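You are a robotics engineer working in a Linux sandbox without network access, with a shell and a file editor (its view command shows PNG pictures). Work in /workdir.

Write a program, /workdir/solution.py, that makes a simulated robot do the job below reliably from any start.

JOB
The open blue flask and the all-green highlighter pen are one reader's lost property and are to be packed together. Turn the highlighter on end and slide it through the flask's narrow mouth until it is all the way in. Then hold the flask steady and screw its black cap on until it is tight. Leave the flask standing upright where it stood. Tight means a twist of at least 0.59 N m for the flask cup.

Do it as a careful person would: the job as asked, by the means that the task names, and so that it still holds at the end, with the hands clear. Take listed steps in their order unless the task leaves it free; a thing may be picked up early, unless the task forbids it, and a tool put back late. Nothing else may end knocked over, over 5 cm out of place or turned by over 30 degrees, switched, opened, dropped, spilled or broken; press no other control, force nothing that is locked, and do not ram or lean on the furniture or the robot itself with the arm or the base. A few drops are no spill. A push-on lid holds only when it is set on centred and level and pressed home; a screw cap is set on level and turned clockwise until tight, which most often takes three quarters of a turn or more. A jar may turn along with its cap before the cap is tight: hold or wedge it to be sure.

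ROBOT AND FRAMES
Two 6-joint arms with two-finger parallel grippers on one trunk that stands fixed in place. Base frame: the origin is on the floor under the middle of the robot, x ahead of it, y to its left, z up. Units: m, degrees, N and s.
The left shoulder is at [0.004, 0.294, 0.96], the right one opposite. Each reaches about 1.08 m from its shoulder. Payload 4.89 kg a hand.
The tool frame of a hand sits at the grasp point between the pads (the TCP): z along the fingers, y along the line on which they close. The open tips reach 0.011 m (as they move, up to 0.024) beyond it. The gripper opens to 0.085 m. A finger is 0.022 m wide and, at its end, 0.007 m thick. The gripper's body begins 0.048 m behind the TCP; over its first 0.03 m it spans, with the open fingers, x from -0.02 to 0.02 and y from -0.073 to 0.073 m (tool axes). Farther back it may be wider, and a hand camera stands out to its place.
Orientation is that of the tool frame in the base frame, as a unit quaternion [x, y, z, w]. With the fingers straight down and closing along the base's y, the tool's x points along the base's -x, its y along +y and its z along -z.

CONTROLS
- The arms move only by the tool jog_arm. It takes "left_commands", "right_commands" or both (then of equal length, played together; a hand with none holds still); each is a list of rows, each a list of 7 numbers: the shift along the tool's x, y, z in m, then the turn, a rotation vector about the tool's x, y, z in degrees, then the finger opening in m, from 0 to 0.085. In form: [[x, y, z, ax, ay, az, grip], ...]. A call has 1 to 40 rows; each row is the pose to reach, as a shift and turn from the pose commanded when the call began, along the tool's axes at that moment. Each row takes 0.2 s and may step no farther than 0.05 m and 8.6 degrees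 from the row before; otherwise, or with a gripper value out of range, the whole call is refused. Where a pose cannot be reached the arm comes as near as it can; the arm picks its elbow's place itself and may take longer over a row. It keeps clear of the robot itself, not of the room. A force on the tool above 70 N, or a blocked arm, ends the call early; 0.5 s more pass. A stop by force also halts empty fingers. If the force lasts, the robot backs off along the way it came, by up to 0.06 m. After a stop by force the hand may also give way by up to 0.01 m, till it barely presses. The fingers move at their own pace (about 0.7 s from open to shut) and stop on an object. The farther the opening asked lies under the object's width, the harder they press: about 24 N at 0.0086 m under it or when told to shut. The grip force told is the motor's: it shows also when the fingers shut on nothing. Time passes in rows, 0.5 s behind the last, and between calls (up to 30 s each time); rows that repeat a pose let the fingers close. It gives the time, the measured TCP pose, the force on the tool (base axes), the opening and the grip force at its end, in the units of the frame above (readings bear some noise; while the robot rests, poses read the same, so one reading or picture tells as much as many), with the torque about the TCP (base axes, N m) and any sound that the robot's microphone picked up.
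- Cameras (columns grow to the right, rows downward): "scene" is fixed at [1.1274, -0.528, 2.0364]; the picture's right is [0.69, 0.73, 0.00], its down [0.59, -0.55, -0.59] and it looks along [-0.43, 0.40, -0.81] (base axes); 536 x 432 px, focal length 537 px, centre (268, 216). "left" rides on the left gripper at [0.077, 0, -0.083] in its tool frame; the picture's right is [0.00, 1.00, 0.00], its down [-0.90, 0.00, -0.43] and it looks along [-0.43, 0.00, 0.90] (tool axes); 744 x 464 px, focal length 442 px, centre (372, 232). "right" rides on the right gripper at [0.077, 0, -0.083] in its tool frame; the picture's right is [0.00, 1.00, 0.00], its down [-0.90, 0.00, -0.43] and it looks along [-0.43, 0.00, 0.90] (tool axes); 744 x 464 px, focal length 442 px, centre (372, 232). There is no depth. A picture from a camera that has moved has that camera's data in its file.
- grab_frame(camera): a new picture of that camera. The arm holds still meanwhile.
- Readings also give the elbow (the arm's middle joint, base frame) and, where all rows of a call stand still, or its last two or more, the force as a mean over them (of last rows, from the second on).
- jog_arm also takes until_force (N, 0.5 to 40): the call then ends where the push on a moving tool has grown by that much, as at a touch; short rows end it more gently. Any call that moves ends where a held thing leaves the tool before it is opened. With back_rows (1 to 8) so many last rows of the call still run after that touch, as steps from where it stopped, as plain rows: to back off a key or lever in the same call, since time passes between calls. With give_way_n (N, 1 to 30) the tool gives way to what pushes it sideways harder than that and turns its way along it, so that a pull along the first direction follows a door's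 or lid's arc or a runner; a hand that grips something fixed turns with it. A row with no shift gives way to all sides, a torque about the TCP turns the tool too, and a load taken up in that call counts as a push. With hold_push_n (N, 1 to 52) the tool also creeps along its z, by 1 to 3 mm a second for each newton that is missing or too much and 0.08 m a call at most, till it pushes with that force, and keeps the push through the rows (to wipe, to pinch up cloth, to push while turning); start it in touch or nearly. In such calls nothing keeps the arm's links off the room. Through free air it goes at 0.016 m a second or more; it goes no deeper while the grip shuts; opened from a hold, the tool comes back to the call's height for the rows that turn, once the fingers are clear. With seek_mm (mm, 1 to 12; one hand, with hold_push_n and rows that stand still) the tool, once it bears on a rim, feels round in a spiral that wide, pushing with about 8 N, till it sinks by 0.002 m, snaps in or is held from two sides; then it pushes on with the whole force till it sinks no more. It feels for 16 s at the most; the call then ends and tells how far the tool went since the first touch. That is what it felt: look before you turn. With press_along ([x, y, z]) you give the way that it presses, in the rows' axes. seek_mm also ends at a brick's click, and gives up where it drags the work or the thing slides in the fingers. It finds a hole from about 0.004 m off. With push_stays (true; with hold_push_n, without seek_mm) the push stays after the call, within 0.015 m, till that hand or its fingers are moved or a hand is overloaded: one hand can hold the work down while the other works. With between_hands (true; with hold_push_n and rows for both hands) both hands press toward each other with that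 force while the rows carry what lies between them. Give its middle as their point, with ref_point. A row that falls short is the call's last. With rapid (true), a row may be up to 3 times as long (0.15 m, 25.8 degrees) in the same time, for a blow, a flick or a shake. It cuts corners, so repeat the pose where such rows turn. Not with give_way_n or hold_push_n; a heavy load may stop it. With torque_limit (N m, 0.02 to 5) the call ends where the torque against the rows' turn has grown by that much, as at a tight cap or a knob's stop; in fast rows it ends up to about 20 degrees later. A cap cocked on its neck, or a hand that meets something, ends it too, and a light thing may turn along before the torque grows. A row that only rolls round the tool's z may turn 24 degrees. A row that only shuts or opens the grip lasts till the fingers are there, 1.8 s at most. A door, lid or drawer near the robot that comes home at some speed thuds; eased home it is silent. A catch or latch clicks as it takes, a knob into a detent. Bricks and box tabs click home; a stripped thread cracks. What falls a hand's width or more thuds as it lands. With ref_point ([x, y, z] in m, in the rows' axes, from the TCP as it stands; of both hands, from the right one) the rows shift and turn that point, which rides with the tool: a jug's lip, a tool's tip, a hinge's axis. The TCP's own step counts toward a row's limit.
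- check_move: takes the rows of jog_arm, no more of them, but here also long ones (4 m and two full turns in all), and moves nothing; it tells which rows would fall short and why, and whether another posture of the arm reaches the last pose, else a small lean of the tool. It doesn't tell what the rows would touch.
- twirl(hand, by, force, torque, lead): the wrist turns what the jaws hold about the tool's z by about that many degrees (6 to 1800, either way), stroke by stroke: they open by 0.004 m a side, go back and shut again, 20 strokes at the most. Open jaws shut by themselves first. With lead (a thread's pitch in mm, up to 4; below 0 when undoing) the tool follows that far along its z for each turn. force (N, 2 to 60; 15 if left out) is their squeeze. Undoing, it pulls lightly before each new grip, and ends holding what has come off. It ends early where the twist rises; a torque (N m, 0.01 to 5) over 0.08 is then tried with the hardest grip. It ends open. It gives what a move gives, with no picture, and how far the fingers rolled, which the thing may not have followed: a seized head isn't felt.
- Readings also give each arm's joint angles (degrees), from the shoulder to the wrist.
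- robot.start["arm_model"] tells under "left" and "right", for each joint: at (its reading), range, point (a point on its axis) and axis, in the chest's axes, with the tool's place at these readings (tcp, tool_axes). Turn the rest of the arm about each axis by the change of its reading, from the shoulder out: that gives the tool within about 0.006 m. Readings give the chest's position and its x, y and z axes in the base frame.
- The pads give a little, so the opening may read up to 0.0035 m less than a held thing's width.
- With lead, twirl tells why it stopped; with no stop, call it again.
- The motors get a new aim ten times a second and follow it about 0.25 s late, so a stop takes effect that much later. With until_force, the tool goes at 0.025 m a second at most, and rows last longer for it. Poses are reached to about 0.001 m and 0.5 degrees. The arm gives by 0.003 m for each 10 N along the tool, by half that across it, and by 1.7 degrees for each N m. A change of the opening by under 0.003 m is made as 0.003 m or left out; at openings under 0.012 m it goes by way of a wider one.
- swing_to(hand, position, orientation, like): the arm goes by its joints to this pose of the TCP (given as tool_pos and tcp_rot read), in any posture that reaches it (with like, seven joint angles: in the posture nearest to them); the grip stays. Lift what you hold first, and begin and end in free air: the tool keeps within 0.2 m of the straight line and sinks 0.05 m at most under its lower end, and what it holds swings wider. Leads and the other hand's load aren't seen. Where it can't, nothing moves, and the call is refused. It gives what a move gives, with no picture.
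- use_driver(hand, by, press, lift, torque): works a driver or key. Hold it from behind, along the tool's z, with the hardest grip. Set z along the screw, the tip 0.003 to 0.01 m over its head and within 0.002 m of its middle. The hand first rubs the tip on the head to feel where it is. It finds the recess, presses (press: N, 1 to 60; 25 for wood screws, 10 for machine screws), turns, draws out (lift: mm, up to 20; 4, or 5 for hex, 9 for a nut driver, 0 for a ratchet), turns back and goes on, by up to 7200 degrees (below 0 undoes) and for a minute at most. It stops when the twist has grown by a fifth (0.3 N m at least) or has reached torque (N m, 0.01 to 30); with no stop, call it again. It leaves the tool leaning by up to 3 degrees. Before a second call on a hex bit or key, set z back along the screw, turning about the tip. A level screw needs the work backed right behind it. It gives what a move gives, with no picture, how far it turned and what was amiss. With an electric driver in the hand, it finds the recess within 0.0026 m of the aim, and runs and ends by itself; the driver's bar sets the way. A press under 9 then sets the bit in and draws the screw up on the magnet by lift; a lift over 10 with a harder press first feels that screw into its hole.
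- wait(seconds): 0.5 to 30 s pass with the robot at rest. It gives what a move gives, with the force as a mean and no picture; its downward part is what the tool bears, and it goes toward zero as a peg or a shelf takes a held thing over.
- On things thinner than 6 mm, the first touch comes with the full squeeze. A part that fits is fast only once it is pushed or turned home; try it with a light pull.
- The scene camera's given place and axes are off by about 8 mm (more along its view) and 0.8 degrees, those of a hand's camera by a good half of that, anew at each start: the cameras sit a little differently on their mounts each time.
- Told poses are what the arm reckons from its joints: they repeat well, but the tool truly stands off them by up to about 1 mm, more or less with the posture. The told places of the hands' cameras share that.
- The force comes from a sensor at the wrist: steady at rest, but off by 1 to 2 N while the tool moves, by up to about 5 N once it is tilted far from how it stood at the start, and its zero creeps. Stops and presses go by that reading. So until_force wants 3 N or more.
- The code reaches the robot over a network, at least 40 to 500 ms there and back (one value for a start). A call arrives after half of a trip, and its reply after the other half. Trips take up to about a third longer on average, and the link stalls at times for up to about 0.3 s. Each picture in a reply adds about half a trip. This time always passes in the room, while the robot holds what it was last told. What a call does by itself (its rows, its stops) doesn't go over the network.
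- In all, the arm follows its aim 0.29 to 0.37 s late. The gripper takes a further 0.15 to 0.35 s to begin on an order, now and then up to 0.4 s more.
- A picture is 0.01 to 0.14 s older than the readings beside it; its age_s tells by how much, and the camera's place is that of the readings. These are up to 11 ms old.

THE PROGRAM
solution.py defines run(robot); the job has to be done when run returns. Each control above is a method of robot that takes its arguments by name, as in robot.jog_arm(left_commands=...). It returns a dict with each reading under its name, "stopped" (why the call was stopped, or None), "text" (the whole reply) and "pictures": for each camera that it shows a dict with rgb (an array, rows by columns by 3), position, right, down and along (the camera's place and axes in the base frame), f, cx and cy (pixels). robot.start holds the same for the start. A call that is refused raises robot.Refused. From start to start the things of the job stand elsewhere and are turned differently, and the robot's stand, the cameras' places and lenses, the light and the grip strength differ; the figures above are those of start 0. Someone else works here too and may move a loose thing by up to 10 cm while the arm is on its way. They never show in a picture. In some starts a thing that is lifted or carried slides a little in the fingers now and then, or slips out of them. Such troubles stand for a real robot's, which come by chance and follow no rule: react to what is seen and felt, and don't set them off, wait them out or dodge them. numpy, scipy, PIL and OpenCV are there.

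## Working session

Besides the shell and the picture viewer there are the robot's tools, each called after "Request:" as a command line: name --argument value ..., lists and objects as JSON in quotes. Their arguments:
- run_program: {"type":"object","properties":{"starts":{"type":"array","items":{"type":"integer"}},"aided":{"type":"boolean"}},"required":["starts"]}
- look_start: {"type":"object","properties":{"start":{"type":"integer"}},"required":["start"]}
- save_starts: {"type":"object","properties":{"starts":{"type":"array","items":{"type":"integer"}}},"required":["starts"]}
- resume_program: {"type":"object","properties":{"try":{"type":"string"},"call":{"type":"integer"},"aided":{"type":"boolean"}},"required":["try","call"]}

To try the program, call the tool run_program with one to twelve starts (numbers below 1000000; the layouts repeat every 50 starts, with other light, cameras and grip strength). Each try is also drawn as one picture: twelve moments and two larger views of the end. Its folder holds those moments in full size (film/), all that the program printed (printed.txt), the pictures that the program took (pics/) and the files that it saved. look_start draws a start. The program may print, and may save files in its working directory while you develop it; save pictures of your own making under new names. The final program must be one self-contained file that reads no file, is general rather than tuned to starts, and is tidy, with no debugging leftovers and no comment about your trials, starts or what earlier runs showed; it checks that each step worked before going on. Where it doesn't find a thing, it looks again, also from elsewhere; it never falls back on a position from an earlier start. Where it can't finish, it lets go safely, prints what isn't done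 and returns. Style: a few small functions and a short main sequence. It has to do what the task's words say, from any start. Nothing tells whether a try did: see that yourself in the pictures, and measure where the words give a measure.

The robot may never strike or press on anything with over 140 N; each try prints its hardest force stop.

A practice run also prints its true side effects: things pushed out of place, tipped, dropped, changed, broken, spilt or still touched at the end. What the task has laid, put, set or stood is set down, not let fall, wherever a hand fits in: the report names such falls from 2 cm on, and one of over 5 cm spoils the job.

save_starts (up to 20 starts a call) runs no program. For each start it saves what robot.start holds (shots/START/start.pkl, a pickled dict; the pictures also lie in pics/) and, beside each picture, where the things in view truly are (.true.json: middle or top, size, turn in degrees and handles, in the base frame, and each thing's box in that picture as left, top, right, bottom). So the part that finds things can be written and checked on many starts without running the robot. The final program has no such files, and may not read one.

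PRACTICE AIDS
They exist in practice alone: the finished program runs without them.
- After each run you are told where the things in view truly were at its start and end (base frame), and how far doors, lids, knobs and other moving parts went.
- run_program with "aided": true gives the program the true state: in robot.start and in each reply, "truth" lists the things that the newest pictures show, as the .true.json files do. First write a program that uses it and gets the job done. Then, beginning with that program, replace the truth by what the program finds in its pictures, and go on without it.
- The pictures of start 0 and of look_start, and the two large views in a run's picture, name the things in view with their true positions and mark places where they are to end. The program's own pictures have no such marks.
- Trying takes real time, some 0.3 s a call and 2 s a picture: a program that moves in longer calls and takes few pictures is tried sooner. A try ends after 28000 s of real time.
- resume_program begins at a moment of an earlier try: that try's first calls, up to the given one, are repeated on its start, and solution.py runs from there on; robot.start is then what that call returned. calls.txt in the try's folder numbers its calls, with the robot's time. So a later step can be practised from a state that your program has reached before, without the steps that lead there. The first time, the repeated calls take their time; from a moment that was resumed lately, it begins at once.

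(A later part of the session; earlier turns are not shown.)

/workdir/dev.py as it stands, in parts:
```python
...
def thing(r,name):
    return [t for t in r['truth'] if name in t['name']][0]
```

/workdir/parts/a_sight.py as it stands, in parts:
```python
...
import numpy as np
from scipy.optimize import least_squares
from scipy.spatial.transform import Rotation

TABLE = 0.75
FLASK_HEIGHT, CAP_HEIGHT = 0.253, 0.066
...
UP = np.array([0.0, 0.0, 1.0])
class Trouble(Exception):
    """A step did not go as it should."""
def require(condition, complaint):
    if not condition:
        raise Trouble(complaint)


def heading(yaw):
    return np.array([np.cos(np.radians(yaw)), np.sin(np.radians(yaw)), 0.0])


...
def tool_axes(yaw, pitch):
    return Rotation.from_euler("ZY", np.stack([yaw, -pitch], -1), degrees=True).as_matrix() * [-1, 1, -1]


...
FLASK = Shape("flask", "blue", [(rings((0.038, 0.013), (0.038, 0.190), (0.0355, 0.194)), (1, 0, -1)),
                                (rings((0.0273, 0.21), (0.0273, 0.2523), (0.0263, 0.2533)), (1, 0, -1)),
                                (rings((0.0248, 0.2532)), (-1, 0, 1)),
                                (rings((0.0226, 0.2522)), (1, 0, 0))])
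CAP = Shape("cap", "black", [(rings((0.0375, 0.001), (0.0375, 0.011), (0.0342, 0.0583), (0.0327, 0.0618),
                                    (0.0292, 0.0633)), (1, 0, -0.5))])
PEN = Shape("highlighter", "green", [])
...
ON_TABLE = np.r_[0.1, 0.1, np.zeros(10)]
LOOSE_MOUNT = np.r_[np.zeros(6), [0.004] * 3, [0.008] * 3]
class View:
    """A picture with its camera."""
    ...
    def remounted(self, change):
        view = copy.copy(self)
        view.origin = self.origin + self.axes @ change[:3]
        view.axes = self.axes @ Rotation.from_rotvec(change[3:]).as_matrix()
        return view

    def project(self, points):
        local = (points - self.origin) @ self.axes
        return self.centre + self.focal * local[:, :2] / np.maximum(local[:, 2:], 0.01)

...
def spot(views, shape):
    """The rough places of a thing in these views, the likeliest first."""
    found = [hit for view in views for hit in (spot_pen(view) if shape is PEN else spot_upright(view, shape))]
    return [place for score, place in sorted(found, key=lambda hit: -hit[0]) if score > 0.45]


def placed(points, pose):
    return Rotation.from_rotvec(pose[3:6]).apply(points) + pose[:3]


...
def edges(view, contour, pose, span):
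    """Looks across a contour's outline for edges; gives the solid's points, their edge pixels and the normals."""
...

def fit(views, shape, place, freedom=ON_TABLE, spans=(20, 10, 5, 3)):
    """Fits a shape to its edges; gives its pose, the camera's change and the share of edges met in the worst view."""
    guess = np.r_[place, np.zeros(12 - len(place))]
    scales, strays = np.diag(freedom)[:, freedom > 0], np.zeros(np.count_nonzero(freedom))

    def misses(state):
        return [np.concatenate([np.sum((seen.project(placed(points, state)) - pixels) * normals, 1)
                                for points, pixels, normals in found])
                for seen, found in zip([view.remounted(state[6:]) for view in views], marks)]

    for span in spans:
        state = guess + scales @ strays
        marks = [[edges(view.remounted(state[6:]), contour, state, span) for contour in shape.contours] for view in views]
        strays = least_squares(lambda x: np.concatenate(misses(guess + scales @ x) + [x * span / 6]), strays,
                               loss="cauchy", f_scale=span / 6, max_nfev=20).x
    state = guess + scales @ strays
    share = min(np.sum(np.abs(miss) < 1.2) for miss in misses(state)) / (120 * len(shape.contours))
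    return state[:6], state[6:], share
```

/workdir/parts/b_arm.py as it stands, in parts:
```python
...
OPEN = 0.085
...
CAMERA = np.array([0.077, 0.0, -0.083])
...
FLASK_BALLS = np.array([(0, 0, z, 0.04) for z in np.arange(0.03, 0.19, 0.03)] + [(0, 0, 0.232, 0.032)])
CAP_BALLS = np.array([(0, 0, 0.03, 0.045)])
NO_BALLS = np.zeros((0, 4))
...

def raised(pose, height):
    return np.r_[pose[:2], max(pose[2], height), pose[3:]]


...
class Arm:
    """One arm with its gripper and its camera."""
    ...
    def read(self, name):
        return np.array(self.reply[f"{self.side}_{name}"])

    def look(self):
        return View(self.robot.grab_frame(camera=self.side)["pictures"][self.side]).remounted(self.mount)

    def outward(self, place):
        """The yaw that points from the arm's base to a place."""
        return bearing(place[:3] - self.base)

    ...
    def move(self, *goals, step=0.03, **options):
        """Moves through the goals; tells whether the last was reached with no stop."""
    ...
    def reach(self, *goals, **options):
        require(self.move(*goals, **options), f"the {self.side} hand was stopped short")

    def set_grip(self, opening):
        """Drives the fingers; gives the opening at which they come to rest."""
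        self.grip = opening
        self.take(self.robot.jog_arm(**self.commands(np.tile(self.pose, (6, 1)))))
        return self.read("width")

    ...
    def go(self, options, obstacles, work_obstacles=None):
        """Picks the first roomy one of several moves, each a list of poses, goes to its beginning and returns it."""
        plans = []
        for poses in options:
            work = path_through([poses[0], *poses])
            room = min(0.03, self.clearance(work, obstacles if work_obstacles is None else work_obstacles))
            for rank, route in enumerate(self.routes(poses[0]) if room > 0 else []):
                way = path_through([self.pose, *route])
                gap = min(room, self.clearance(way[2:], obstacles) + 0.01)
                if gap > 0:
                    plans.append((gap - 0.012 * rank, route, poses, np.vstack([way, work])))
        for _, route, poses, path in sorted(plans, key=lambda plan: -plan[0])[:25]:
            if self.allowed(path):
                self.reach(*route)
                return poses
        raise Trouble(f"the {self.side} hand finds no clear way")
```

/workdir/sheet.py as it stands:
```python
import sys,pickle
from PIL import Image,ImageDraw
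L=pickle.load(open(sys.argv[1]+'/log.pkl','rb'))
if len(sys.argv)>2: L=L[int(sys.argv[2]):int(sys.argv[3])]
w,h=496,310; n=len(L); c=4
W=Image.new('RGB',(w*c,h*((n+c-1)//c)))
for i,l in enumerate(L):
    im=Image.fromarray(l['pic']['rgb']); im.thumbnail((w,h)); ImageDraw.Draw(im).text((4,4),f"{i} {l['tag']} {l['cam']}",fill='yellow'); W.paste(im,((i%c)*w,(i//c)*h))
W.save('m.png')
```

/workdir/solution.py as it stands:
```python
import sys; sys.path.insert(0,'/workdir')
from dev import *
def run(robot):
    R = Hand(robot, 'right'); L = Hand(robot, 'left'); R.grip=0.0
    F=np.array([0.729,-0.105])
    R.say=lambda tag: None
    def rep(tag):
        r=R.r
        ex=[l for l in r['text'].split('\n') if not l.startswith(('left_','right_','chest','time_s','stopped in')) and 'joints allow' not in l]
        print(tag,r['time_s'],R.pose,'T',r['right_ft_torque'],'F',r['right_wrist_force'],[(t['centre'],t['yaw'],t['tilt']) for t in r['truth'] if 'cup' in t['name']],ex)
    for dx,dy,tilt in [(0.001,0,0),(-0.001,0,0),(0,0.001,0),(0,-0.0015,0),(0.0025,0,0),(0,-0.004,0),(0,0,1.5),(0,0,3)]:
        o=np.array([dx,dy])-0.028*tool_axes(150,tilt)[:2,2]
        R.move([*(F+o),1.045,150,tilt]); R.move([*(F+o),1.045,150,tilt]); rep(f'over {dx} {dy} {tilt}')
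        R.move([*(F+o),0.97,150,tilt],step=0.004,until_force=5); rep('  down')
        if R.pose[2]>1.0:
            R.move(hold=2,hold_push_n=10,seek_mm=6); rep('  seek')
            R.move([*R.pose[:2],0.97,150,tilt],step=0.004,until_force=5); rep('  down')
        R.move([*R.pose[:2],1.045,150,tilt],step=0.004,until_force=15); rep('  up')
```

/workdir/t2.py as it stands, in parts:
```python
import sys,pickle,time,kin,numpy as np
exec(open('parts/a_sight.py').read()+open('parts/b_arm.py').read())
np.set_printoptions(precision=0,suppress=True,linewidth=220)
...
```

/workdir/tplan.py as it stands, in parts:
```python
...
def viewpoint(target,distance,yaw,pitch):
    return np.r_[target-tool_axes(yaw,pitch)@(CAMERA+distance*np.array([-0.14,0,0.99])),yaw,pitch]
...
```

```bash
cd /workdir && python - <<'EOF'
s=open('parts/b_arm.py').read()
s=s.replace("""        for poses in options:
            work =""","""        for order, poses in enumerate(options):
            work =""").replace("gap - 0.012 * rank, route","gap - 0.012 * rank - 0.012 * order / len(options), route")
s=s.replace("""def raised(pose""","""def viewpoint(target, distance, slant, yaw, pitch):
    \"\"\"The pose from which the hand's camera sees a target at this distance, this many degrees off the fingers' line.\"\"\"
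    sight = np.array([-np.sin(np.radians(slant)), 0, np.cos(np.radians(slant))])
    return np.r_[target - tool_axes(yaw, pitch) @ (CAMERA + distance * sight), yaw, pitch]


def fan(yaw, step, limit=180):
    \"\"\"Yaws to both sides of one, the nearest first.\"\"\"
    return [yaw + turn for turn in sorted(range(-(limit // step) * step, limit + 1, step), key=abs)]


def shifted(pose, shift):
    return np.r_[pose[:3] + shift, pose[3:]]


def drawn_back(pose, distance):
    return shifted(pose, -distance * tool_axes(*pose[3:])[:, 2])


def raised(pose""")
open('parts/b_arm.py','w').write(s)
EOF
cat > parts/c_job.py <<'EOF'


# ---------------------------------------------------------------- the job

PEN_LEAN = 20
PEN_OPENING = 0.04
CAP_GRIP = 0.034
CAP_SLID_ON = TABLE + 0.204
FLASK_GRIP = 0.13
SCREWING_REACH = 0.81
TIGHT = 0.8
SWEEP = [(0.35, 0.0), (0.7, 0.0), (0.7, -0.35), (0.35, -0.35), (0.45, -0.6), (0.5, 0.25)]


def apart(one, other):
    return np.linalg.norm(one[:2] - other[:2])


def measure(view, shape):
    """The exact place of a thing in a near view, or None."""
    for place in spot([view], shape)[:2]:
        if shape is PEN:
            return place
        pose, _, share = fit([view], shape, place)
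        note("measure", shape.name, pose[:3], share)
        if share > 0.35:
            return pose[:3]
    return None


class Job:
    """Both arms, and what is known of the things on the table."""

    def __init__(self, robot):
        self.robot = robot
        self.left, self.right = Arm(robot, "left"), Arm(robot, "right")
        self.set_down_at = {}
        views = [View(picture) for picture in robot.start["pictures"].values()]
        self.places = {shape.name: found[0] for shape in (FLASK, CAP, PEN) if (found := spot(views, shape))}

    def obstacles(self, arm, but=None):
        balls = [(self.left if arm is self.right else self.right).balls()]
        for shape, cover in ((FLASK, FLASK_BALLS), (CAP, CAP_BALLS)):
            if shape is not but and shape.name in self.places:
                balls.append(cover + np.r_[self.places[shape.name], 0])
        return np.vstack(balls)

    def go(self, arm, options, touching=None, keep_out=NO_BALLS):
        return arm.go(options, self.obstacles(arm), np.vstack([self.obstacles(arm, but=touching), keep_out]))

    def park(self, arm):
        self.go(arm, [[np.r_[0.42, -0.5 * arm.mirror, 1.18, 0, 0]]])

    def look_down_on(self, arm, target):
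        self.go(arm, [[viewpoint(target, 0.47, 20, yaw, pitch)]
                      for pitch in (0, 20, -20) for yaw in fan(arm.outward(target), 45)])
        return arm.look()

    def leads(self, shape, arm):
        """Yields places where a thing may be: where it last was, where the room's camera shows it, then a sweep."""
        if shape.name in self.places:
            yield self.places[shape.name]
        self.park(arm)
        yield from spot([View(self.robot.grab_frame(camera="scene")["pictures"]["scene"])], shape)[:2]
        for x, y in SWEEP:
            yield from spot([self.look_down_on(arm, np.array([x, y * arm.mirror, TABLE]))], shape)[:1]

    def find(self, shape, arm):
        for lead in self.leads(shape, arm):
            for _ in range(3):
                place = measure(self.look_down_on(arm, lead[:3] + (0.12 * UP if shape is FLASK else 0)), shape)
                if place is None:
                    break
                if apart(place, lead) < 0.05:
                    self.places[shape.name] = place
                    return place
                lead = place
        raise Trouble(f"the {shape.name} is not to be seen")

    def see_again(self, shape, arm):
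        """Measures a thing from where the hand stands; gives its new place."""
        place = measure(arm.look(), shape)
        require(place is not None, f"the {shape.name} is no longer where it was")
        self.places[shape.name] = place
        return place

    def calibrate(self):
        """Learns how the right camera sits on its mount, from views of the flask's mouth from three sides."""
        arm, flask, views = self.right, self.places["flask"], []
        mouth = flask + FLASK_HEIGHT * UP
        for turn in (120, 0, -120):
            self.go(arm, [[viewpoint(mouth, 0.19 + pitch / 400, 8, arm.outward(flask) + turn * part, pitch)]
                          for part in (1, 0.7, 0.4) for pitch in (0, 15, 30, 45)])
            views.append(arm.look())
        pose, change, share = fit(views, FLASK, flask, ON_TABLE + LOOSE_MOUNT, (30, 20, 10, 5, 3))
        note("calibrate", pose[:3], change, share)
        require(share > 0.5, "the views of the flask do not agree")
        self.places["flask"], arm.mount = pose[:3], arm.mount + change

    def watch_flask(self):
        """Stands the right hand aside, with its camera on the flask."""
        flask = self.places["flask"]
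        self.go(self.right, [[viewpoint(flask + 0.16 * UP, 0.45, 6, yaw, pitch)]
                             for pitch in (30, 45) for yaw in fan(75, 20, 100)], keep_out=[(*flask[:2], 1.12, 0.1)])

    def approach(self, arm, shape, camera, options):
        """Takes a hand to the beginning of a move at a thing, and looks that the thing is still there."""
        for _ in range(4):
            before = self.places[shape.name]
            poses = self.go(arm, options(before), touching=shape)
            place = self.see_again(shape, camera)
            if apart(place, before) < 0.012 and (shape is not PEN or abs(np.sin(np.radians(place[3] - before[3]))) < 0.06):
                return [shifted(pose, place[:3] - before[:3]) for pose in poses]
        raise Trouble(f"the {shape.name} does not stay put")

    def grasp(self, arm, shape, poses, widths):
        """Feels its way through the poses and shuts the fingers on a thing."""
        arm.reach(*poses[:-1])
        arm.reach(poses[-1], until_force=4)
        width = arm.set_grip(0.0)
        note("grasp", shape.name, width)
        require(widths[0] < width < widths[1], f"the fingers missed the {shape.name}")
        self.set_down_at[arm.side] = arm.pose

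    def release(self, arm):
        """Opens the fingers where they are and takes the hand clear."""
        self.set_down_at.pop(arm.side, None)
        arm.load = NO_BALLS
        arm.set_grip(PEN_OPENING if arm.read("width") < 0.03 else OPEN)
        arm.move(drawn_back(arm.pose, 0.07), step=0.015)
        self.park(arm)
        arm.set_grip(OPEN)

    def let_go(self):
        """Sets down whatever the hands hold, where it was taken up, and parks them."""
        for arm in (self.right, self.left):
            if arm.side in self.set_down_at and arm.read("width") > 0.008:
                pose = self.set_down_at[arm.side]
                if apart(pose, arm.pose) > 0.002 and arm.load is NO_BALLS:
                    self.slide_flask(pose)
                elif arm.load is not NO_BALLS:
                    self.go(arm, [[shifted(pose, 0.03 * UP)]])
                    arm.move(pose, until_force=3)
            self.release(arm)

    def get_bearings(self):
        self.park(self.left)
        self.find(FLASK, self.right)
        self.calibrate()

    def pen_grips(self, pen):
        """The leaning fingers take the pen beside its middle, so that its longer end hangs down once they are raised."""
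        options = []
        for yaw in sorted(pen[3] + np.arange(-360, 361, 180), key=lambda yaw: abs(yaw - self.left.outward(pen))):
            grip = np.r_[(pen[:3] + 0.022 * heading(yaw))[:2], TABLE + 0.0278, yaw, -PEN_LEAN]
            options.append([viewpoint(pen[:3], 0.2, 20, yaw, -PEN_LEAN), drawn_back(grip, 0.03), grip])
        return options

    def pen_slides(self, flask):
        return [[np.r_[(flask - 0.0193 * heading(yaw))[:2], TABLE + FLASK_HEIGHT + height, yaw, 90 - PEN_LEAN]
                 for height in (0.13, 0.022)] for yaw in fan(self.left.outward(flask), 15, 105)]

    def pack_pen(self):
        arm = self.left
        self.park(self.right)
        self.find(PEN, arm)
        arm.set_grip(PEN_OPENING)
        self.grasp(arm, PEN, self.approach(arm, PEN, arm, self.pen_grips), (0.012, 0.022))
        arm.look()
        arm.load = np.array([(0.94 * x, 0, 0.02 + 0.34 * x, 0.012) for x in (0.03, 0.06, 0.08)])
        arm.reach(shifted(arm.pose, 0.06 * UP), step=0.015)
        self.watch_flask()
        above, inside = self.approach(arm, FLASK, self.right, self.pen_slides)
        arm.look()
        require(arm.read("width") > 0.012, "the highlighter slipped out")
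        arm.reach(above)
        arm.reach(inside, until_force=4)
        require(arm.read("width") > 0.012, "the highlighter slipped out")
        arm.look(), self.right.look()
        self.release(arm)

    def cap_grips(self, cap):
        return [[viewpoint(cap + 0.03 * UP, 0.21, 22, yaw, pitch), np.r_[cap[:2], TABLE + 0.09, yaw, pitch],
                 np.r_[cap[:2], TABLE + CAP_GRIP, yaw, pitch]]
                for pitch in (0, -10, 10, -20, 20) for yaw in fan(self.right.outward(cap), 20)]

    def take_cap(self):
        arm = self.right
        self.find(FLASK, arm)
        self.find(CAP, arm)
        self.grasp(arm, CAP, self.approach(arm, CAP, arm, self.cap_grips), (0.066, 0.08))
        self.cap_lean = arm.pose[4]
        arm.look()
        arm.load = np.array([(0, 0, 0.005, 0.042)])
        del self.places["cap"]
        arm.reach(shifted(arm.pose, 0.06 * UP), step=0.015)

    def flask_grips(self, flask):
        grips = [np.r_[(flask - 0.005 * heading(yaw))[:2], TABLE + FLASK_GRIP, yaw, pitch]
                 for pitch in (70, 60) for yaw in fan(self.left.outward(flask), 15, 105)]
        return [[drawn_back(grip, 0.09), drawn_back(grip, 0.045), grip] for grip in grips]

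    def slide_flask(self, pose):
        """Carries the held flask just above the table to where the left hand has this pose."""
        arm = self.left
        self.places["flask"] = self.places["flask"] + (pose[:3] - arm.pose[:3]) * [1, 1, 0]
        arm.reach(shifted(arm.pose, 0.004 * UP), shifted(pose, 0.004 * UP), step=0.008)
        arm.move(pose, until_force=3)

    def hold_flask(self):
        """Takes hold of the flask, and brings it nearer for the time being if the right hand can't reach over it."""
        self.watch_flask()
        self.see_again(FLASK, self.right)
        self.grasp(self.left, FLASK, self.approach(self.left, FLASK, self.right, self.flask_grips), (0.068, 0.08))
        flask = self.places["flask"]
        too_far = apart(flask, self.right.base) - SCREWING_REACH
        if too_far > 0.01:
            self.slide_flask(shifted(self.left.pose, -too_far * heading(self.right.outward(flask))))
            self.calibrate()

    def set_cap_on(self):
        arm, flask = self.right, self.places["flask"]
        yaws = sorted(fan(arm.outward(flask), 20, 160), key=lambda yaw: abs(yaw - self.left.pose[3] - 30))
        self.go(arm, [[viewpoint(flask + FLASK_HEIGHT * UP, 0.18, 7, yaw, self.cap_lean),
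                       *(np.r_[flask[:2], height, yaw, self.cap_lean] for height in (1.05, 0.99))] for yaw in yaws],
                touching=FLASK)
        require(arm.read("width") > 0.066, "the cap slipped out")
        view = arm.look()
        mouth, _, share = fit([view], FLASK, flask)
        cap, _, cap_share = fit([view], CAP, arm.pose[:3] - CAP_GRIP * UP, np.r_[[0.004] * 3, 0.05, 0.05, np.zeros(7)])
        note("stage", mouth[:3], share, cap[:3] - arm.pose[:3], np.degrees(cap[3:]), cap_share)
        self.places["flask"] = mouth[:3]
        above = shifted(arm.pose, mouth[:3] + (FLASK_HEIGHT + 0.01) * UP - cap[:3])
        seated = shifted(above, (CAP_SLID_ON - TABLE - FLASK_HEIGHT - 0.01) * UP)
        arm.reach(above)
        arm.reach(above)
        arm.move(shifted(seated, -0.008 * UP), until_force=4)
        note("down", arm.pose[:3] - seated[:3])
        if arm.pose[2] > seated[2] + 0.02:
            arm.move(arm.pose, hold_push_n=10, seek_mm=6, press_along=(-UP @ arm.axes).tolist())
            note("seek", arm.pose[:3] - seated[:3])
            arm.move(np.r_[arm.pose[:2], seated[2] - 0.008, arm.pose[3:]], until_force=4)
            note("down", arm.pose[:3] - seated[:3])
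        if arm.pose[2] > seated[2] + 0.006:
            arm.move(shifted(above, 0.03 * UP), step=0.01)
            raise Trouble("the cap did not slide over the neck")
        del self.set_down_at["right"]
        arm.load = NO_BALLS
        self.ease_off()

    def ease_off(self):
        """Takes the push off the cap, then opens the fingers."""
        arm = self.right
        arm.move(shifted(arm.pose, 0.0003 * max(arm.read("wrist_force")[2], 0) * UP))
        arm.set_grip(OPEN)

    def regrip_cap(self):
        """Winds the open hand back as far as it goes and takes the cap again; gives the torque felt with no load."""
        arm = self.right
        start = np.r_[self.places["flask"][:2], CAP_SLID_ON + CAP_GRIP - 0.002, arm.pose[3] + arm.read("joint angles")[6] + 160, 0]
        arm.reach(start)
        arm.reach(start)
        idle = arm.read("ft_torque")[2]
        require(0.066 < arm.set_grip(0.0) < 0.08, "the fingers missed the cap")
        return idle

    def turn_cap(self, angle, push):
        arm = self.right
        arm.move(arm.pose - [0, 0, 0, angle, 0], hold_push_n=push)
        note("turn", arm.pose, arm.read("ft_torque"), arm.read("wrist_force"), self.left.read("ft_torque"))
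        require(not arm.reply["stopped"], "the right hand was stopped while turning")
        return arm.read("ft_torque")[2]

    def screw_cap(self):
        arm = self.right
        for _ in range(4):
            idle, twist = self.regrip_cap(), 0
            while twist < 0.18 and arm.read("joint angles")[6] < 110:
                twist = self.turn_cap(12, 8) - idle
            while 0.18 <= twist < TIGHT and arm.read("joint angles")[6] < 165:
                twist = self.turn_cap(3, 30) - idle
            self.ease_off()
            if twist >= TIGHT:
                return
        raise Trouble("the cap does not get tight")

    def close_flask(self):
        self.take_cap()
        self.hold_flask()
        self.set_cap_on()
        self.screw_cap()
        self.let_go()


def run(robot):
    job = Job(robot)
    steps = [("finding the flask", job.get_bearings),
             ("putting the highlighter in the flask", job.pack_pen),
             ("screwing the cap on tight", job.close_flask)]
    for number, (name, step) in enumerate(steps):
        for _ in range(3):
            try:
                step()
                break
            except (Trouble, robot.Refused) as trouble:
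                print(f"Trouble with {name}: {trouble}")
                job.let_go()
        else:
            print("Not done:", "; ".join(name for name, _ in steps[number:]))
            return
    print("Done: the highlighter is in the flask and the cap is tight.")
EOF
cat > parts/z_dev.py <<'EOF'


import pickle, sys, traceback
np.set_printoptions(precision=4, suppress=True, linewidth=200)
LOG = []
CLOCK = [0, 0]
def note(*a):
    print(f"[{CLOCK[1]}|{CLOCK[0]:.0f}]", *[np.round(x, 4) if isinstance(x, (float, np.floating, np.ndarray)) else x for x in a])
class Spy:
    def __init__(s, robot):
        s.robot, s.start, s.Refused, s.seen, s.rel = robot, robot.start, robot.Refused, {}, {}
        s.last = robot.start
        s.watch(robot.start)
    def watch(s, r):
        if 'time_s' in r: CLOCK[0] = r['time_s']
        if r.get('stopped'): note('STOP', r['stopped'][:150])
        if r.get('heard'): note('HEARD', r['heard'])
        for t in r.get('truth') or []:
            n = t['name']
            if n not in ('highlighter', 'vacuum flask', 'flask cup', 'marker pen'): continue
            c = np.array(t['centre']); side = 'left' if n == 'highlighter' else 'right'
            st = np.r_[c, t.get('tilt') or 0]
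            if f'{side}_tool_pos' in r and n in ('highlighter', 'flask cup'):
                R = Rotation.from_quat(r[f'{side}_tcp_rot']).as_matrix(); rel = R.T @ (c - r[f'{side}_tool_pos'])
                if np.linalg.norm(rel) < 0.07 and 0.008 < r[f'{side}_width'] < (0.022 if side == 'left' else 0.079):
                    if n not in s.rel or np.abs(rel - s.rel[n]).max() > 0.0016:
                        note('  T held', n, rel * 1000, 'tilt', t.get('tilt'), 'pitch', round(np.degrees(np.arctan2(-R[2, 0], -R[2, 2])), 1), 'z', c[2]); s.rel[n] = rel
                    s.seen[n] = st
                    continue
                s.rel.pop(n, None)
            if n not in s.seen or np.abs(st - s.seen[n])[:3].max() > 0.0015 or abs(st[3] - s.seen[n][3]) > 1.5:
                note('  T', 'MOVED' if n in s.seen else 'at', n, c, 'yaw', t.get('yaw'), 'tilt', t.get('tilt'), *(['from', s.seen[n][:3], 'L', r.get('left_tool_pos'), 'R', r.get('right_tool_pos')] if n in s.seen else [])); s.seen[n] = st
    def __getattr__(s, name):
        def call(**kw):
            CLOCK[1] += 1
            r = getattr(s.robot, name)(**kw)
            if name == 'check_move':
                bad = [k for k in r if 'fall short' in k]
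                if bad: note('check_move no:', str(r[bad[0]])[:170])
                return r
            s.watch(r)
            if name == 'grab_frame':
                fr = [f.name for f in traceback.extract_stack()[:-1] if f.name not in ('look', 'run', 'inner', '<module>')][-4:]
                LOG.append(dict(tag=f'{CLOCK[1]} ' + '/'.join(fr), cam=kw['camera'], pic=r['pictures'][kw['camera']], truth=r.get('truth'),
                                reply={k: v for k, v in s.last.items() if k not in ('pictures', 'arm_model')}, mount=JOB[0].right.mount.copy() if JOB else None))
            else: s.last = r
            return r
        return call
JOB = []
_init = Job.__init__
def _spy_init(self, robot):
    _init(self, robot); JOB[:] = [self]
Job.__init__ = _spy_init
_go = Arm.go
def _spy_go(self, *a, **k):
    p = _go(self, *a, **k); note('go', self.side, traceback.extract_stack()[-3].name, np.round(p[0], 3)); return p
Arm.go = _spy_go
inner = run
def run(robot):
    try:
        inner(Spy(robot))
    finally:
        pickle.dump(LOG, open('log.pkl', 'wb'))
EOF
cat > mk.sh <<'EOF'
cd /workdir; cat parts/a_sight.py parts/b_arm.py parts/c_job.py parts/z_dev.py > solution.py; python -c "import ast;ast.parse(open('solution.py').read())"
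EOF
sh mk.sh; df -h /workdir | tail -1
```

```text
/dev/vda        252G  1.8G   80G   3% /
```

Request:
run_program --starts '[3]' --aided true

```text
start 3: the program ran to its end; ended at 230 s after 118 calls; force stops 0; side effects: none; picture: runs/014_start3/film.png
truly, at the start (base frame, m): highlighter middle [0.417, 0.374, 0.758], turned 81.0 degrees; vacuum flask middle [0.379, -0.081, 0.876], turned 34.0 degrees
truly, at the end (base frame, m): highlighter middle [0.388, -0.09, 0.819], turned -61.0 degrees; vacuum flask middle [0.379, -0.081, 0.876], turned 34.0 degrees; flask cup middle [0.322, -0.303, 0.783], turned -90.0 degrees
.   ]
[52|102] measure cap [ 0.3267 -0.3259  0.75  ] 0.9667
[54|108] go right approach [  0.343  -0.32    0.89   19.428 -10.   ]
[55|108] measure cap [ 0.3262 -0.3087  0.75  ] 0.725
[57|113] go right approach [  0.343  -0.302   0.89   22.694 -10.   ]
[58|113] measure cap [ 0.324  -0.3079  0.75  ] 0.825
[60|118] STOP stopped in row 2 (right hand): the force on the tool changed by as much as was asked; the commanded pose now lies on the row's line, as far along as t
[60|118]   T MOVED flask cup [ 0.321 -0.302  0.783] yaw -90.0 tilt 0 from [ 0.32  -0.3    0.783] L [0.42, 0.4995, 1.1809] R [0.3236, -0.3075, 0.8184]
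Trouble with screwing the cap on tight: the right hand was stopped short
[64|128] go right park [ 0.42 -0.5   1.18  0.    0.  ]
[69|137] go left park [0.42 0.5  1.18 0.   0.  ]
[72|144] go right look_down_on [ 0.335 -0.157  1.229 43.788  0.   ]
[73|144] measure flask [ 0.3966 -0.098   0.75  ] 0.7375
[75|148] go right look_down_on [ 0.247 -0.341  1.109 23.008  0.   ]
[76|148] measure cap [ 0.3283 -0.3252  0.75  ] 0.9417
[78|153] go right approach [  0.345  -0.319   0.89   19.465 -10.   ]
[79|153] measure cap [ 0.327  -0.3105  0.75  ] 0.7083
[81|159] go right approach [  0.343  -0.304   0.89   22.3   -10.   ]
[82|159] measure cap [ 0.3247 -0.3096  0.75  ] 0.85
[84|163] STOP stopped in row 1 (right hand): the force on the tool changed by as much as was asked; the commanded pose now lies on the row's line, as far along as t
Trouble with screwing the cap on tight: the right hand was stopped short
[88|173] go right park [ 0.42 -0.5   1.18  0.    0.  ]
[93|182] go left park [0.42 0.5  1.18 0.   0.  ]
[96|189] go right look_down_on [ 0.336 -0.156  1.229 43.735  0.   ]
[97|189] measure flask [ 0.397 -0.098  0.75 ] 0.7604
[99|194] go right look_down_on [ 0.247 -0.342  1.109 22.635  0.   ]
[100|194] measure cap [ 0.3288 -0.3259  0.75  ] 0.9417
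[102|199] go right approach [  0.346  -0.32    0.89   19.296 -10.   ]
[103|199] measure cap [ 0.3272 -0.3105  0.75  ] 0.775
[105|204] go right approach [  0.344  -0.304   0.89   22.287 -10.   ]
[106|204] measure cap [ 0.3251 -0.3104  0.75  ] 0.85
[108|209] STOP stopped in row 1 (right hand): the force on the tool changed by as much as was asked; the commanded pose now lies on the row's line, as far along as t
Trouble with screwing the cap on tight: the right hand was stopped short
[112|218] go right park [ 0.42 -0.5   1.18  0.    0.  ]
[117|228] go left park [0.42 0.5  1.18 0.   0.  ]
Not done: screwing the cap on tight
```

```bash
cd /workdir && head -40 runs/014_start3/printed.txt | cut -c1-220; python sheet.py runs/014_start3 0 16
```

```text
[0|0]   T at highlighter [0.417 0.374 0.758] yaw 81.0 tilt 0
[0|0]   T at vacuum flask [ 0.379 -0.081  0.876] yaw 34.0 tilt 0
[2|5] go left park [0.42 0.5  1.18 0.   0.  ]
[4|9] go right look_down_on [ 0.322 -0.143  1.229 46.62   0.   ]
[5|9] measure flask [ 0.3778 -0.0853  0.75  ] 0.5708
[7|16]   T at marker pen [0.35  0.057 0.759] yaw -90.0 tilt 0
[7|16]   T at flask cup [ 0.32  -0.3    0.783] yaw -90.0 tilt 0
[7|16] go right calibrate [  0.329  -0.074   1.108 166.484   0.   ]
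[10|22] go right calibrate [ 0.413 -0.049  1.108 46.484  0.   ]
[13|28] go right calibrate [  0.392  -0.134   1.108 -73.516   0.   ]
[14|28] calibrate [ 0.3795 -0.0812  0.75  ] [ 0.0027  0.0021 -0.0027 -0.0019 -0.0681  0.1726] 0.7188
[16|34] go right park [ 0.42 -0.5   1.18  0.    0.  ]
[18|37] go left look_down_on [ 0.336  0.388  1.117 -6.533  0.   ]
[23|47] go left approach [  0.426   0.421   0.854  80.52  -20.   ]
[27|54]   T held highlighter [17.4317  0.1068 26.5319] tilt 3 pitch -19.9 z 0.759
[27|54] grasp highlighter 0.0168
[31|62] go right watch_flask [ 0.339 -0.232  1.241 75.    30.   ]
[34|71] go left approach [  0.369  -0.065   1.133 -57.485  70.   ]
[35|71] measure flask [ 0.3892 -0.0873  0.75  ] 0.3854
[41|82] HEARD thud
[41|82]   T MOVED highlighter [ 0.388 -0.09   0.819] yaw -81.0 tilt 90 from [ 0.39  -0.088  0.999] L [0.3787, -0.0709, 1.0249] R [0.3382, -0.233, 1.2414]
[45|92] go left park [0.42 0.5  1.18 0.   0.  ]
[48|98] go right look_down_on [ 0.33  -0.147  1.229 45.301  0.   ]
[49|98] measure flask [ 0.3952 -0.0987  0.75  ] 0.7438
[51|102] go right look_down_on [ 0.232 -0.334  1.109 26.45   0.   ]
[52|102] measure cap [ 0.3267 -0.3259  0.75  ] 0.9667
[54|108] go right approach [  0.343  -0.32    0.89   19.428 -10.   ]
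[55|108] measure cap [ 0.3262 -0.3087  0.75  ] 0.725
[57|113] go right approach [  0.343  -0.302   0.89   22.694 -10.   ]
[58|113] measure cap [ 0.324  -0.3079  0.75  ] 0.825
[60|118] STOP stopped in row 2 (right hand): the force on the tool changed by as much as was asked; the commanded pose now lies on the row's line, as far along as t
[60|118]   T MOVED flask cup [ 0.321 -0.302  0.783] yaw -90.0 tilt 0 from [ 0.32  -0.3    0.783] L [0.42, 0.4995, 1.1809] R [0.3236, -0.3075, 0.8184]
Trouble with screwing the cap on tight: the right hand was stopped short
[64|128] go right park [ 0.42 -0.5   1.18  0.    0.  ]
[69|137] go left park [0.42 0.5  1.18 0.   0.  ]
[72|144] go right look_down_on [ 0.335 -0.157  1.229 43.788  0.   ]
[73|144] measure flask [ 0.3966 -0.098   0.75  ] 0.7375
[75|148] go right look_down_on [ 0.247 -0.341  1.109 23.008  0.   ]
[76|148] measure cap [ 0.3283 -0.3252  0.75  ] 0.9417
[78|153] go right approach [  0.345  -0.319   0.89   19.465 -10.   ]
```

View /workdir/m.png

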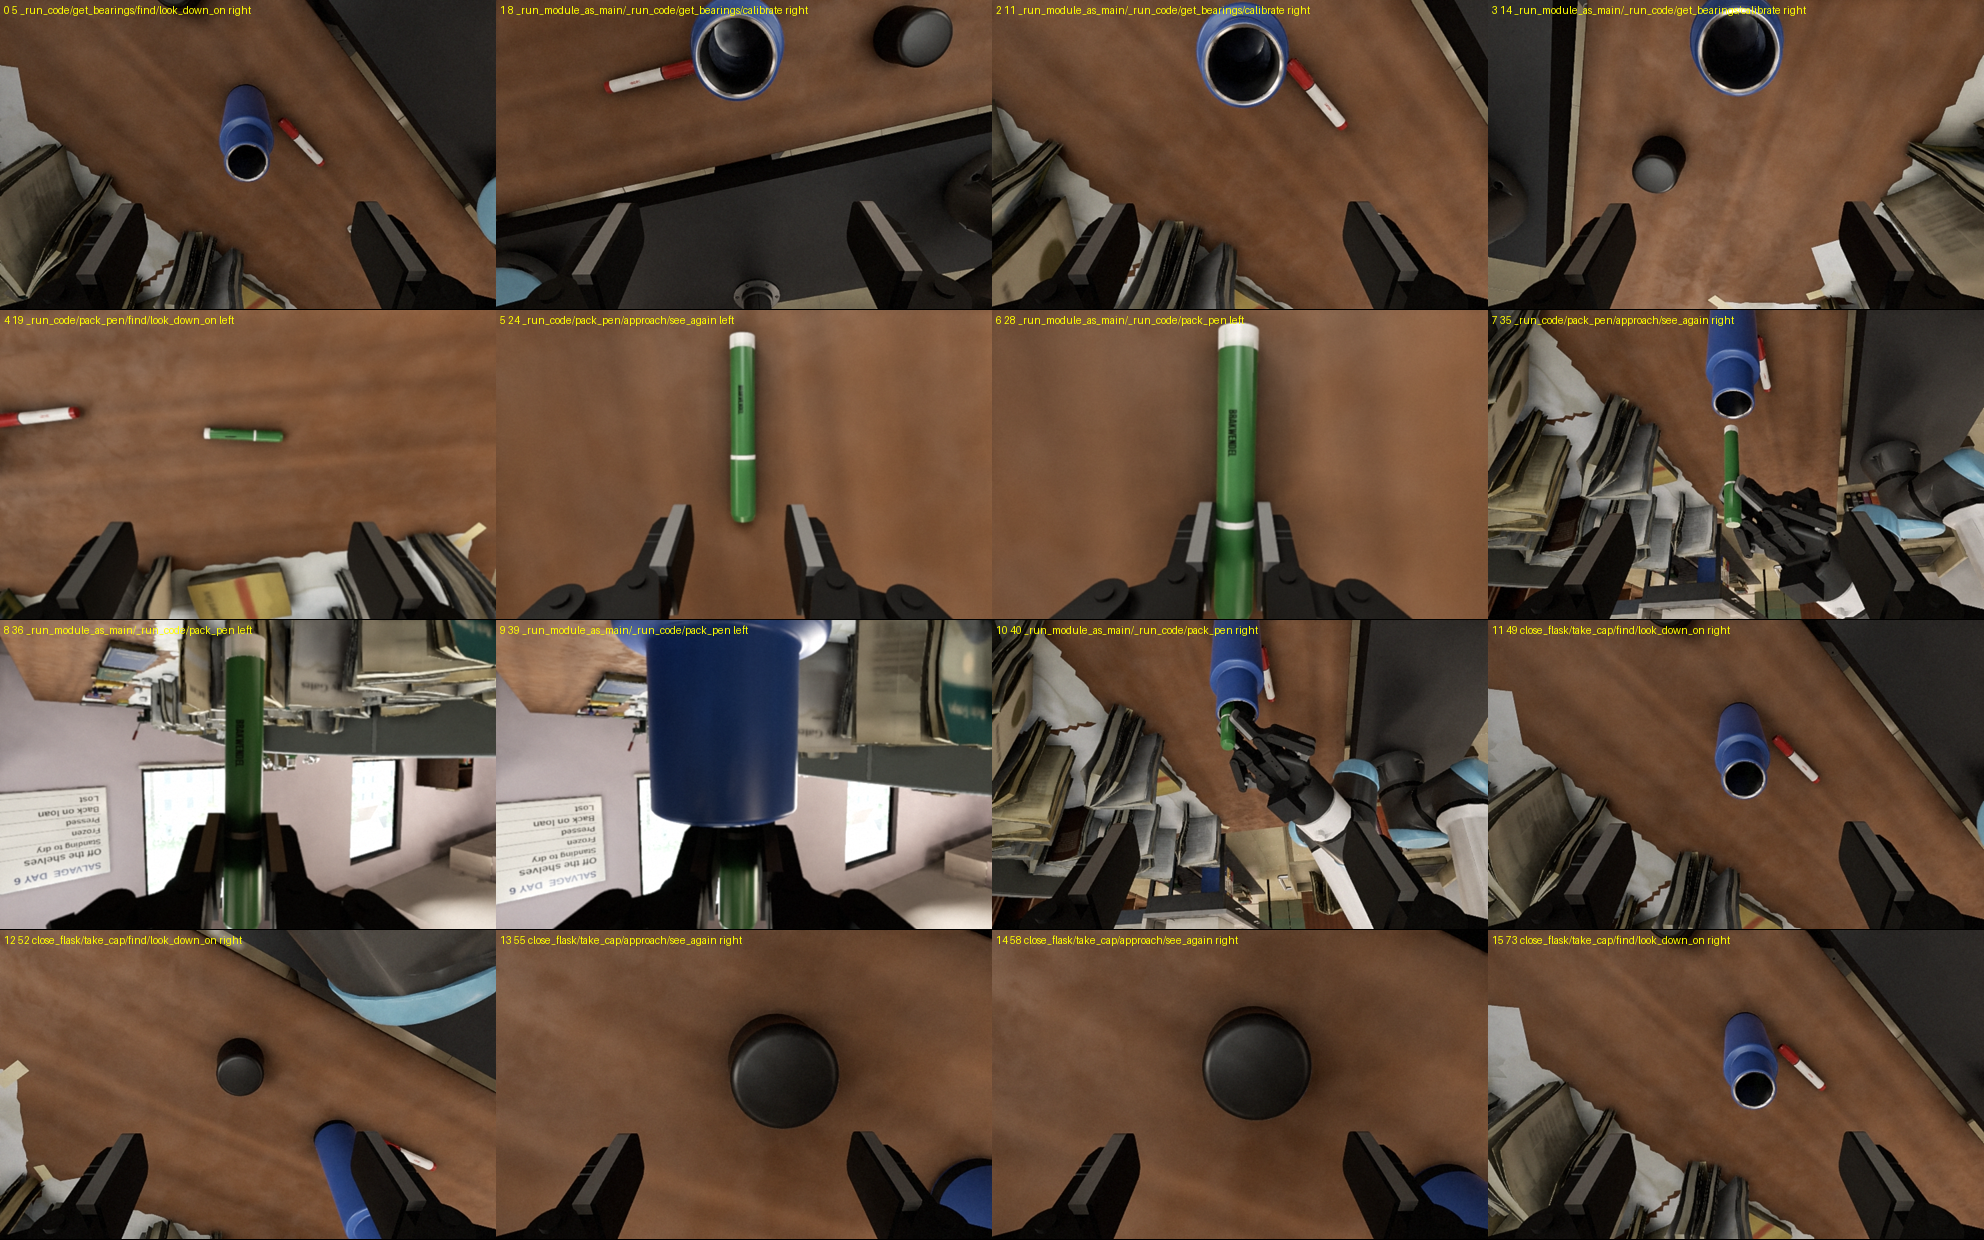

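```bash
cd /workdir && python - <<'EOF'
s=open('parts/a_sight.py').read()
a=s.index('def fit(')
s=s[:a]+'''def misses(views, marks, state):
    """By how many pixels a shape misses the edges that were found, view by view."""
    return [np.concatenate([np.sum((view.remounted(state[6:]).project(placed(points, state)) - pixels) * normals, 1)
                            for points, pixels, normals in found]) for view, found in zip(views, marks)]


def fit(views, shape, place, freedom=ON_TABLE, spans=(20, 10, 5, 3)):
    """Fits a shape to its edges; gives its pose, the camera's change and the share of edges met in the worst view."""
    guess = np.r_[place, np.zeros(12 - len(place))]
    scales = np.diag(freedom)[freedom > 0]
    state, strays = guess, np.zeros(len(scales))
    for span in spans:
        marks = [[edges(view.remounted(state[6:]), contour, state, span) for contour in shape.contours] for view in views]
        for _ in range(4):
            miss = np.concatenate(misses(views, marks, state))
            slopes = np.array([np.concatenate(misses(views, marks, state + 1e-3 * scale)) - miss for scale in scales]) / 1e-3
            weighted = slopes / (span ** 2 / 2 + 18 * miss ** 2)
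            strays -= np.linalg.solve(weighted @ slopes.T + np.eye(len(scales)), weighted @ miss + strays)
            state = guess + strays @ scales
    met = min(np.sum(np.abs(miss) < 1.2) for miss in misses(views, marks, state))
    return state[:6], state[6:], met / (120 * len(shape.contours))
'''
s=s.replace("from scipy.optimize import least_squares\n","")
open('parts/a_sight.py','w').write(s)
s=open('parts/b_arm.py').read()
a=s.index('def viewpoint'); b=s.index('def fan')
s=s[:a]+'''def viewpoint(target, yaw, pitch, distance, slant, aside=0):
    """The pose from which the hand's camera sees a target: so far away, so many degrees down and right of its axis."""
    sight = Rotation.from_euler("YX", [-slant, -aside], degrees=True).apply(UP)
    return np.r_[target - tool_axes(yaw, pitch) @ (CAMERA + distance * sight), yaw, pitch]


'''+s[b:]
open('parts/b_arm.py','w').write(s)
s=open('parts/c_job.py').read()
s=s.replace("viewpoint(target, 0.47, 20, yaw, pitch)","viewpoint(target, yaw, pitch, 0.47, 20)")
s=s.replace("viewpoint(pen[:3], 0.2, 20, yaw, -PEN_LEAN)","viewpoint(pen[:3], yaw, -PEN_LEAN, 0.22, 22)")
s=s.replace("viewpoint(cap + 0.03 * UP, 0.21, 22, yaw, pitch)","viewpoint(cap + 0.03 * UP, yaw, pitch, 0.21, 22)")
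s=s.replace("viewpoint(flask + FLASK_HEIGHT * UP, 0.18, 7, yaw, self.cap_lean)","viewpoint(flask + FLASK_HEIGHT * UP, yaw, self.cap_lean, 0.18, 7)")
s=s.replace('''        for turn in (120, 0, -120):
            self.go(arm, [[viewpoint(mouth, 0.19 + pitch / 400, 8, arm.outward(flask) + turn * part, pitch)]''','''        for turn, slant, aside in ((120, 14, 25), (0, 7, 0), (-120, 14, -25)):
            self.go(arm, [[viewpoint(mouth, arm.outward(flask) + turn * part, pitch, 0.21 + pitch / 400, slant, aside)]''')
s=s.replace('''    def watch_flask(self):''','''    def watch_flask(self, aside=0):''').replace("viewpoint(flask + 0.16 * UP, 0.45, 6, yaw, pitch)","viewpoint(flask + 0.16 * UP, yaw, pitch, 0.45, 14, aside)")
s=s.replace('''        self.watch_flask()
        self.see_again''','''        self.watch_flask(aside=-24)
        self.see_again''')
open('parts/c_job.py','w').write(s)
s=open('parts/z_dev.py').read()
s=s.replace("('look', 'run', 'inner', '<module>')][-4:]","('look', 'run', 'inner', '<module>') and f.name[0]!='_'][-3:]").replace("r['stopped'][:150]","r['stopped'][:75]")
open('parts/z_dev.py','w').write(s)
EOF
sh mk.sh; cat > t3.py <<'EOF'
import pickle
exec(open('parts/a_sight.py').read())
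np.set_printoptions(precision=4,suppress=True,linewidth=200)
L=pickle.load(open('runs/014_start3/log.pkl','rb'))
V=[View(l['pic']) for l in L]
import time;t=time.time()
for ids in ([1,2,3],[0,1,2,3],[0,1,2,3,7]):
    print(fit([V[i] for i in ids],FLASK,np.r_[0.3778,-0.0853,.75],ON_TABLE+LOOSE_MOUNT,(30,20,10,5,3)),time.time()-t)
EOF
python t3.py
```

```text
(array([ 0.3787, -0.0809,  0.75  ,  0.    ,  0.    ,  0.    ]), array([-0.0017,  0.0018, -0.0029, -0.0023,  0.0099,  0.0066]), np.float64(0.7208333333333333)) 0.10906267166137695
(array([ 0.3787, -0.0809,  0.75  ,  0.    ,  0.    ,  0.    ]), array([-0.002 ,  0.0012, -0.0032, -0.0059,  0.0115,  0.0052]), np.float64(0.7104166666666667)) 0.24837946891784668
(array([ 0.3787, -0.0809,  0.75  ,  0.    ,  0.    ,  0.    ]), array([-0.002 ,  0.0012, -0.0032, -0.0057,  0.0114,  0.0057]), np.float64(0.6916666666666667)) 0.4217844009399414
```

Request:
run_program --starts '[3]' --aided true

```text
start 3: the program ran to its end; ended at 274 s after 135 calls; force stops 0; side effects: none; picture: runs/015_start3/film.png
truly, at the start (base frame, m): highlighter middle [0.417, 0.374, 0.758], turned 81.0 degrees; vacuum flask middle [0.379, -0.081, 0.876], turned 34.0 degrees
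truly, at the end (base frame, m): highlighter middle [0.376, -0.081, 0.819], turned -54.0 degrees; vacuum flask middle [0.379, -0.081, 0.876], turned 33.0 degrees
 -1.3  7.9] [-0.05 -0.17  0.2 ]
[99|198] turn [  0.3795  -0.0815   0.9839 -17.3725  -3.094 ] [-1.06  0.1   0.  ] [ 2.8 -1.8  8.5] [-0.05 -0.17  0.2 ]
[100|200] turn [  0.3792  -0.0819   0.9837 -29.5442  -3.3059] [-0.63  0.05  0.07] [ 1.3 -0.7  7.1] [-0.05 -0.17  0.2 ]
[101|201] turn [  0.3793  -0.0816   0.9835 -41.4724  -3.4062] [-0.99  0.41  0.01] [ 2.6 -2.9  7.3] [-0.05 -0.17  0.2 ]
[102|203] turn [  0.3788  -0.0819   0.9834 -53.3879  -3.9976] [-0.86  0.49  0.06] [ 1.5 -2.1  9.6] [-0.05 -0.17  0.2 ]
[103|204] turn [  0.3787  -0.0814   0.9833 -65.4042  -4.0078] [-0.6   0.45  0.07] [ 0.  -3.4  6.4] [-0.05 -0.17  0.2 ]
[104|206]   T held flask cup [ 2.1117 -0.3505  0.2608] tilt 0 pitch -4.3 z 0.983
[104|206] turn [  0.3788  -0.082    0.9831 -77.5666  -4.3314] [-0.3   0.44 -0.04] [ 0.8 -3.   6.2] [-0.05 -0.17  0.2 ]
[105|208] turn [  0.3783  -0.0818   0.9831 -89.4333  -4.7009] [-0.26  0.65  0.07] [-0.3 -2.6  7.6] [-0.05 -0.17  0.2 ]
[111|225]   T held flask cup [ 0.7261 -0.0076  3.0956] tilt 0 pitch 0.4 z 0.983
[112|227] turn [  0.3785  -0.081    0.9859 176.331    0.3401] [-0.19 -0.03  0.  ] [-1.4 -0.1  7.1] [-0.05 -0.17  0.2 ]
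[113|229] turn [  0.3786  -0.0807   0.9858 164.1292   0.4542] [-0.1  -0.08  0.01] [-1.1 -0.3  6. ] [-0.05 -0.17  0.2 ]
[114|230] turn [  0.3786  -0.0805   0.9856 152.3448   0.4451] [-0.03  0.13  0.02] [-1.1 -1.3  9.8] [-0.05 -0.17  0.2 ]
[115|232] turn [  0.3785  -0.0805   0.9855 140.0142   0.3621] [-0.34  0.42  0.04] [-0.1  0.7  7.5] [-0.05 -0.17  0.2 ]
[116|234] turn [  0.3786  -0.0804   0.9854 128.3049   0.3593] [-0.07  0.31  0.23] [-0.4  1.6  9.6] [-0.05 -0.17  0.2 ]
[117|235] turn [  0.3786  -0.0803   0.9853 125.588    0.4107] [-0.42  0.5   0.3 ] [-5.1 -3.3 30.6] [-0.05 -0.17  0.2 ]
[118|237] turn [  0.3787  -0.0801   0.9852 122.7698   0.4115] [-0.18  0.32  0.25] [-2.9  0.2 27.4] [-0.05 -0.17  0.2 ]
[119|238] turn [  0.3787  -0.08     0.9852 120.0973   0.4697] [-0.16  0.35  0.34] [-3.3 -0.2 27.6] [-0.05 -0.17  0.2 ]
[120|240] turn [  0.3787  -0.0799   0.9852 117.0702   0.4128] [-0.23  0.31  0.7 ] [-5.  -1.1 30.5] [-0.05 -0.17  0.2 ]
[121|241] turn [  0.3788  -0.0798   0.9851 114.2399   0.379 ] [-0.21  0.29  0.6 ] [-4.2 -0.6 30.2] [-0.05 -0.17  0.2 ]
[122|242] turn [  0.3788  -0.0795   0.9847 111.5075   0.3827] [-0.14  0.25  0.88] [-4.9 -1.4 29.9] [-0.05 -0.17  0.2 ]
[128|257] go right park [ 0.42 -0.5   1.18  0.    0.  ]
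[134|272] go left park [0.42 0.5  1.18 0.   0.  ]
Done: the highlighter is in the flask and the cap is tight.
```

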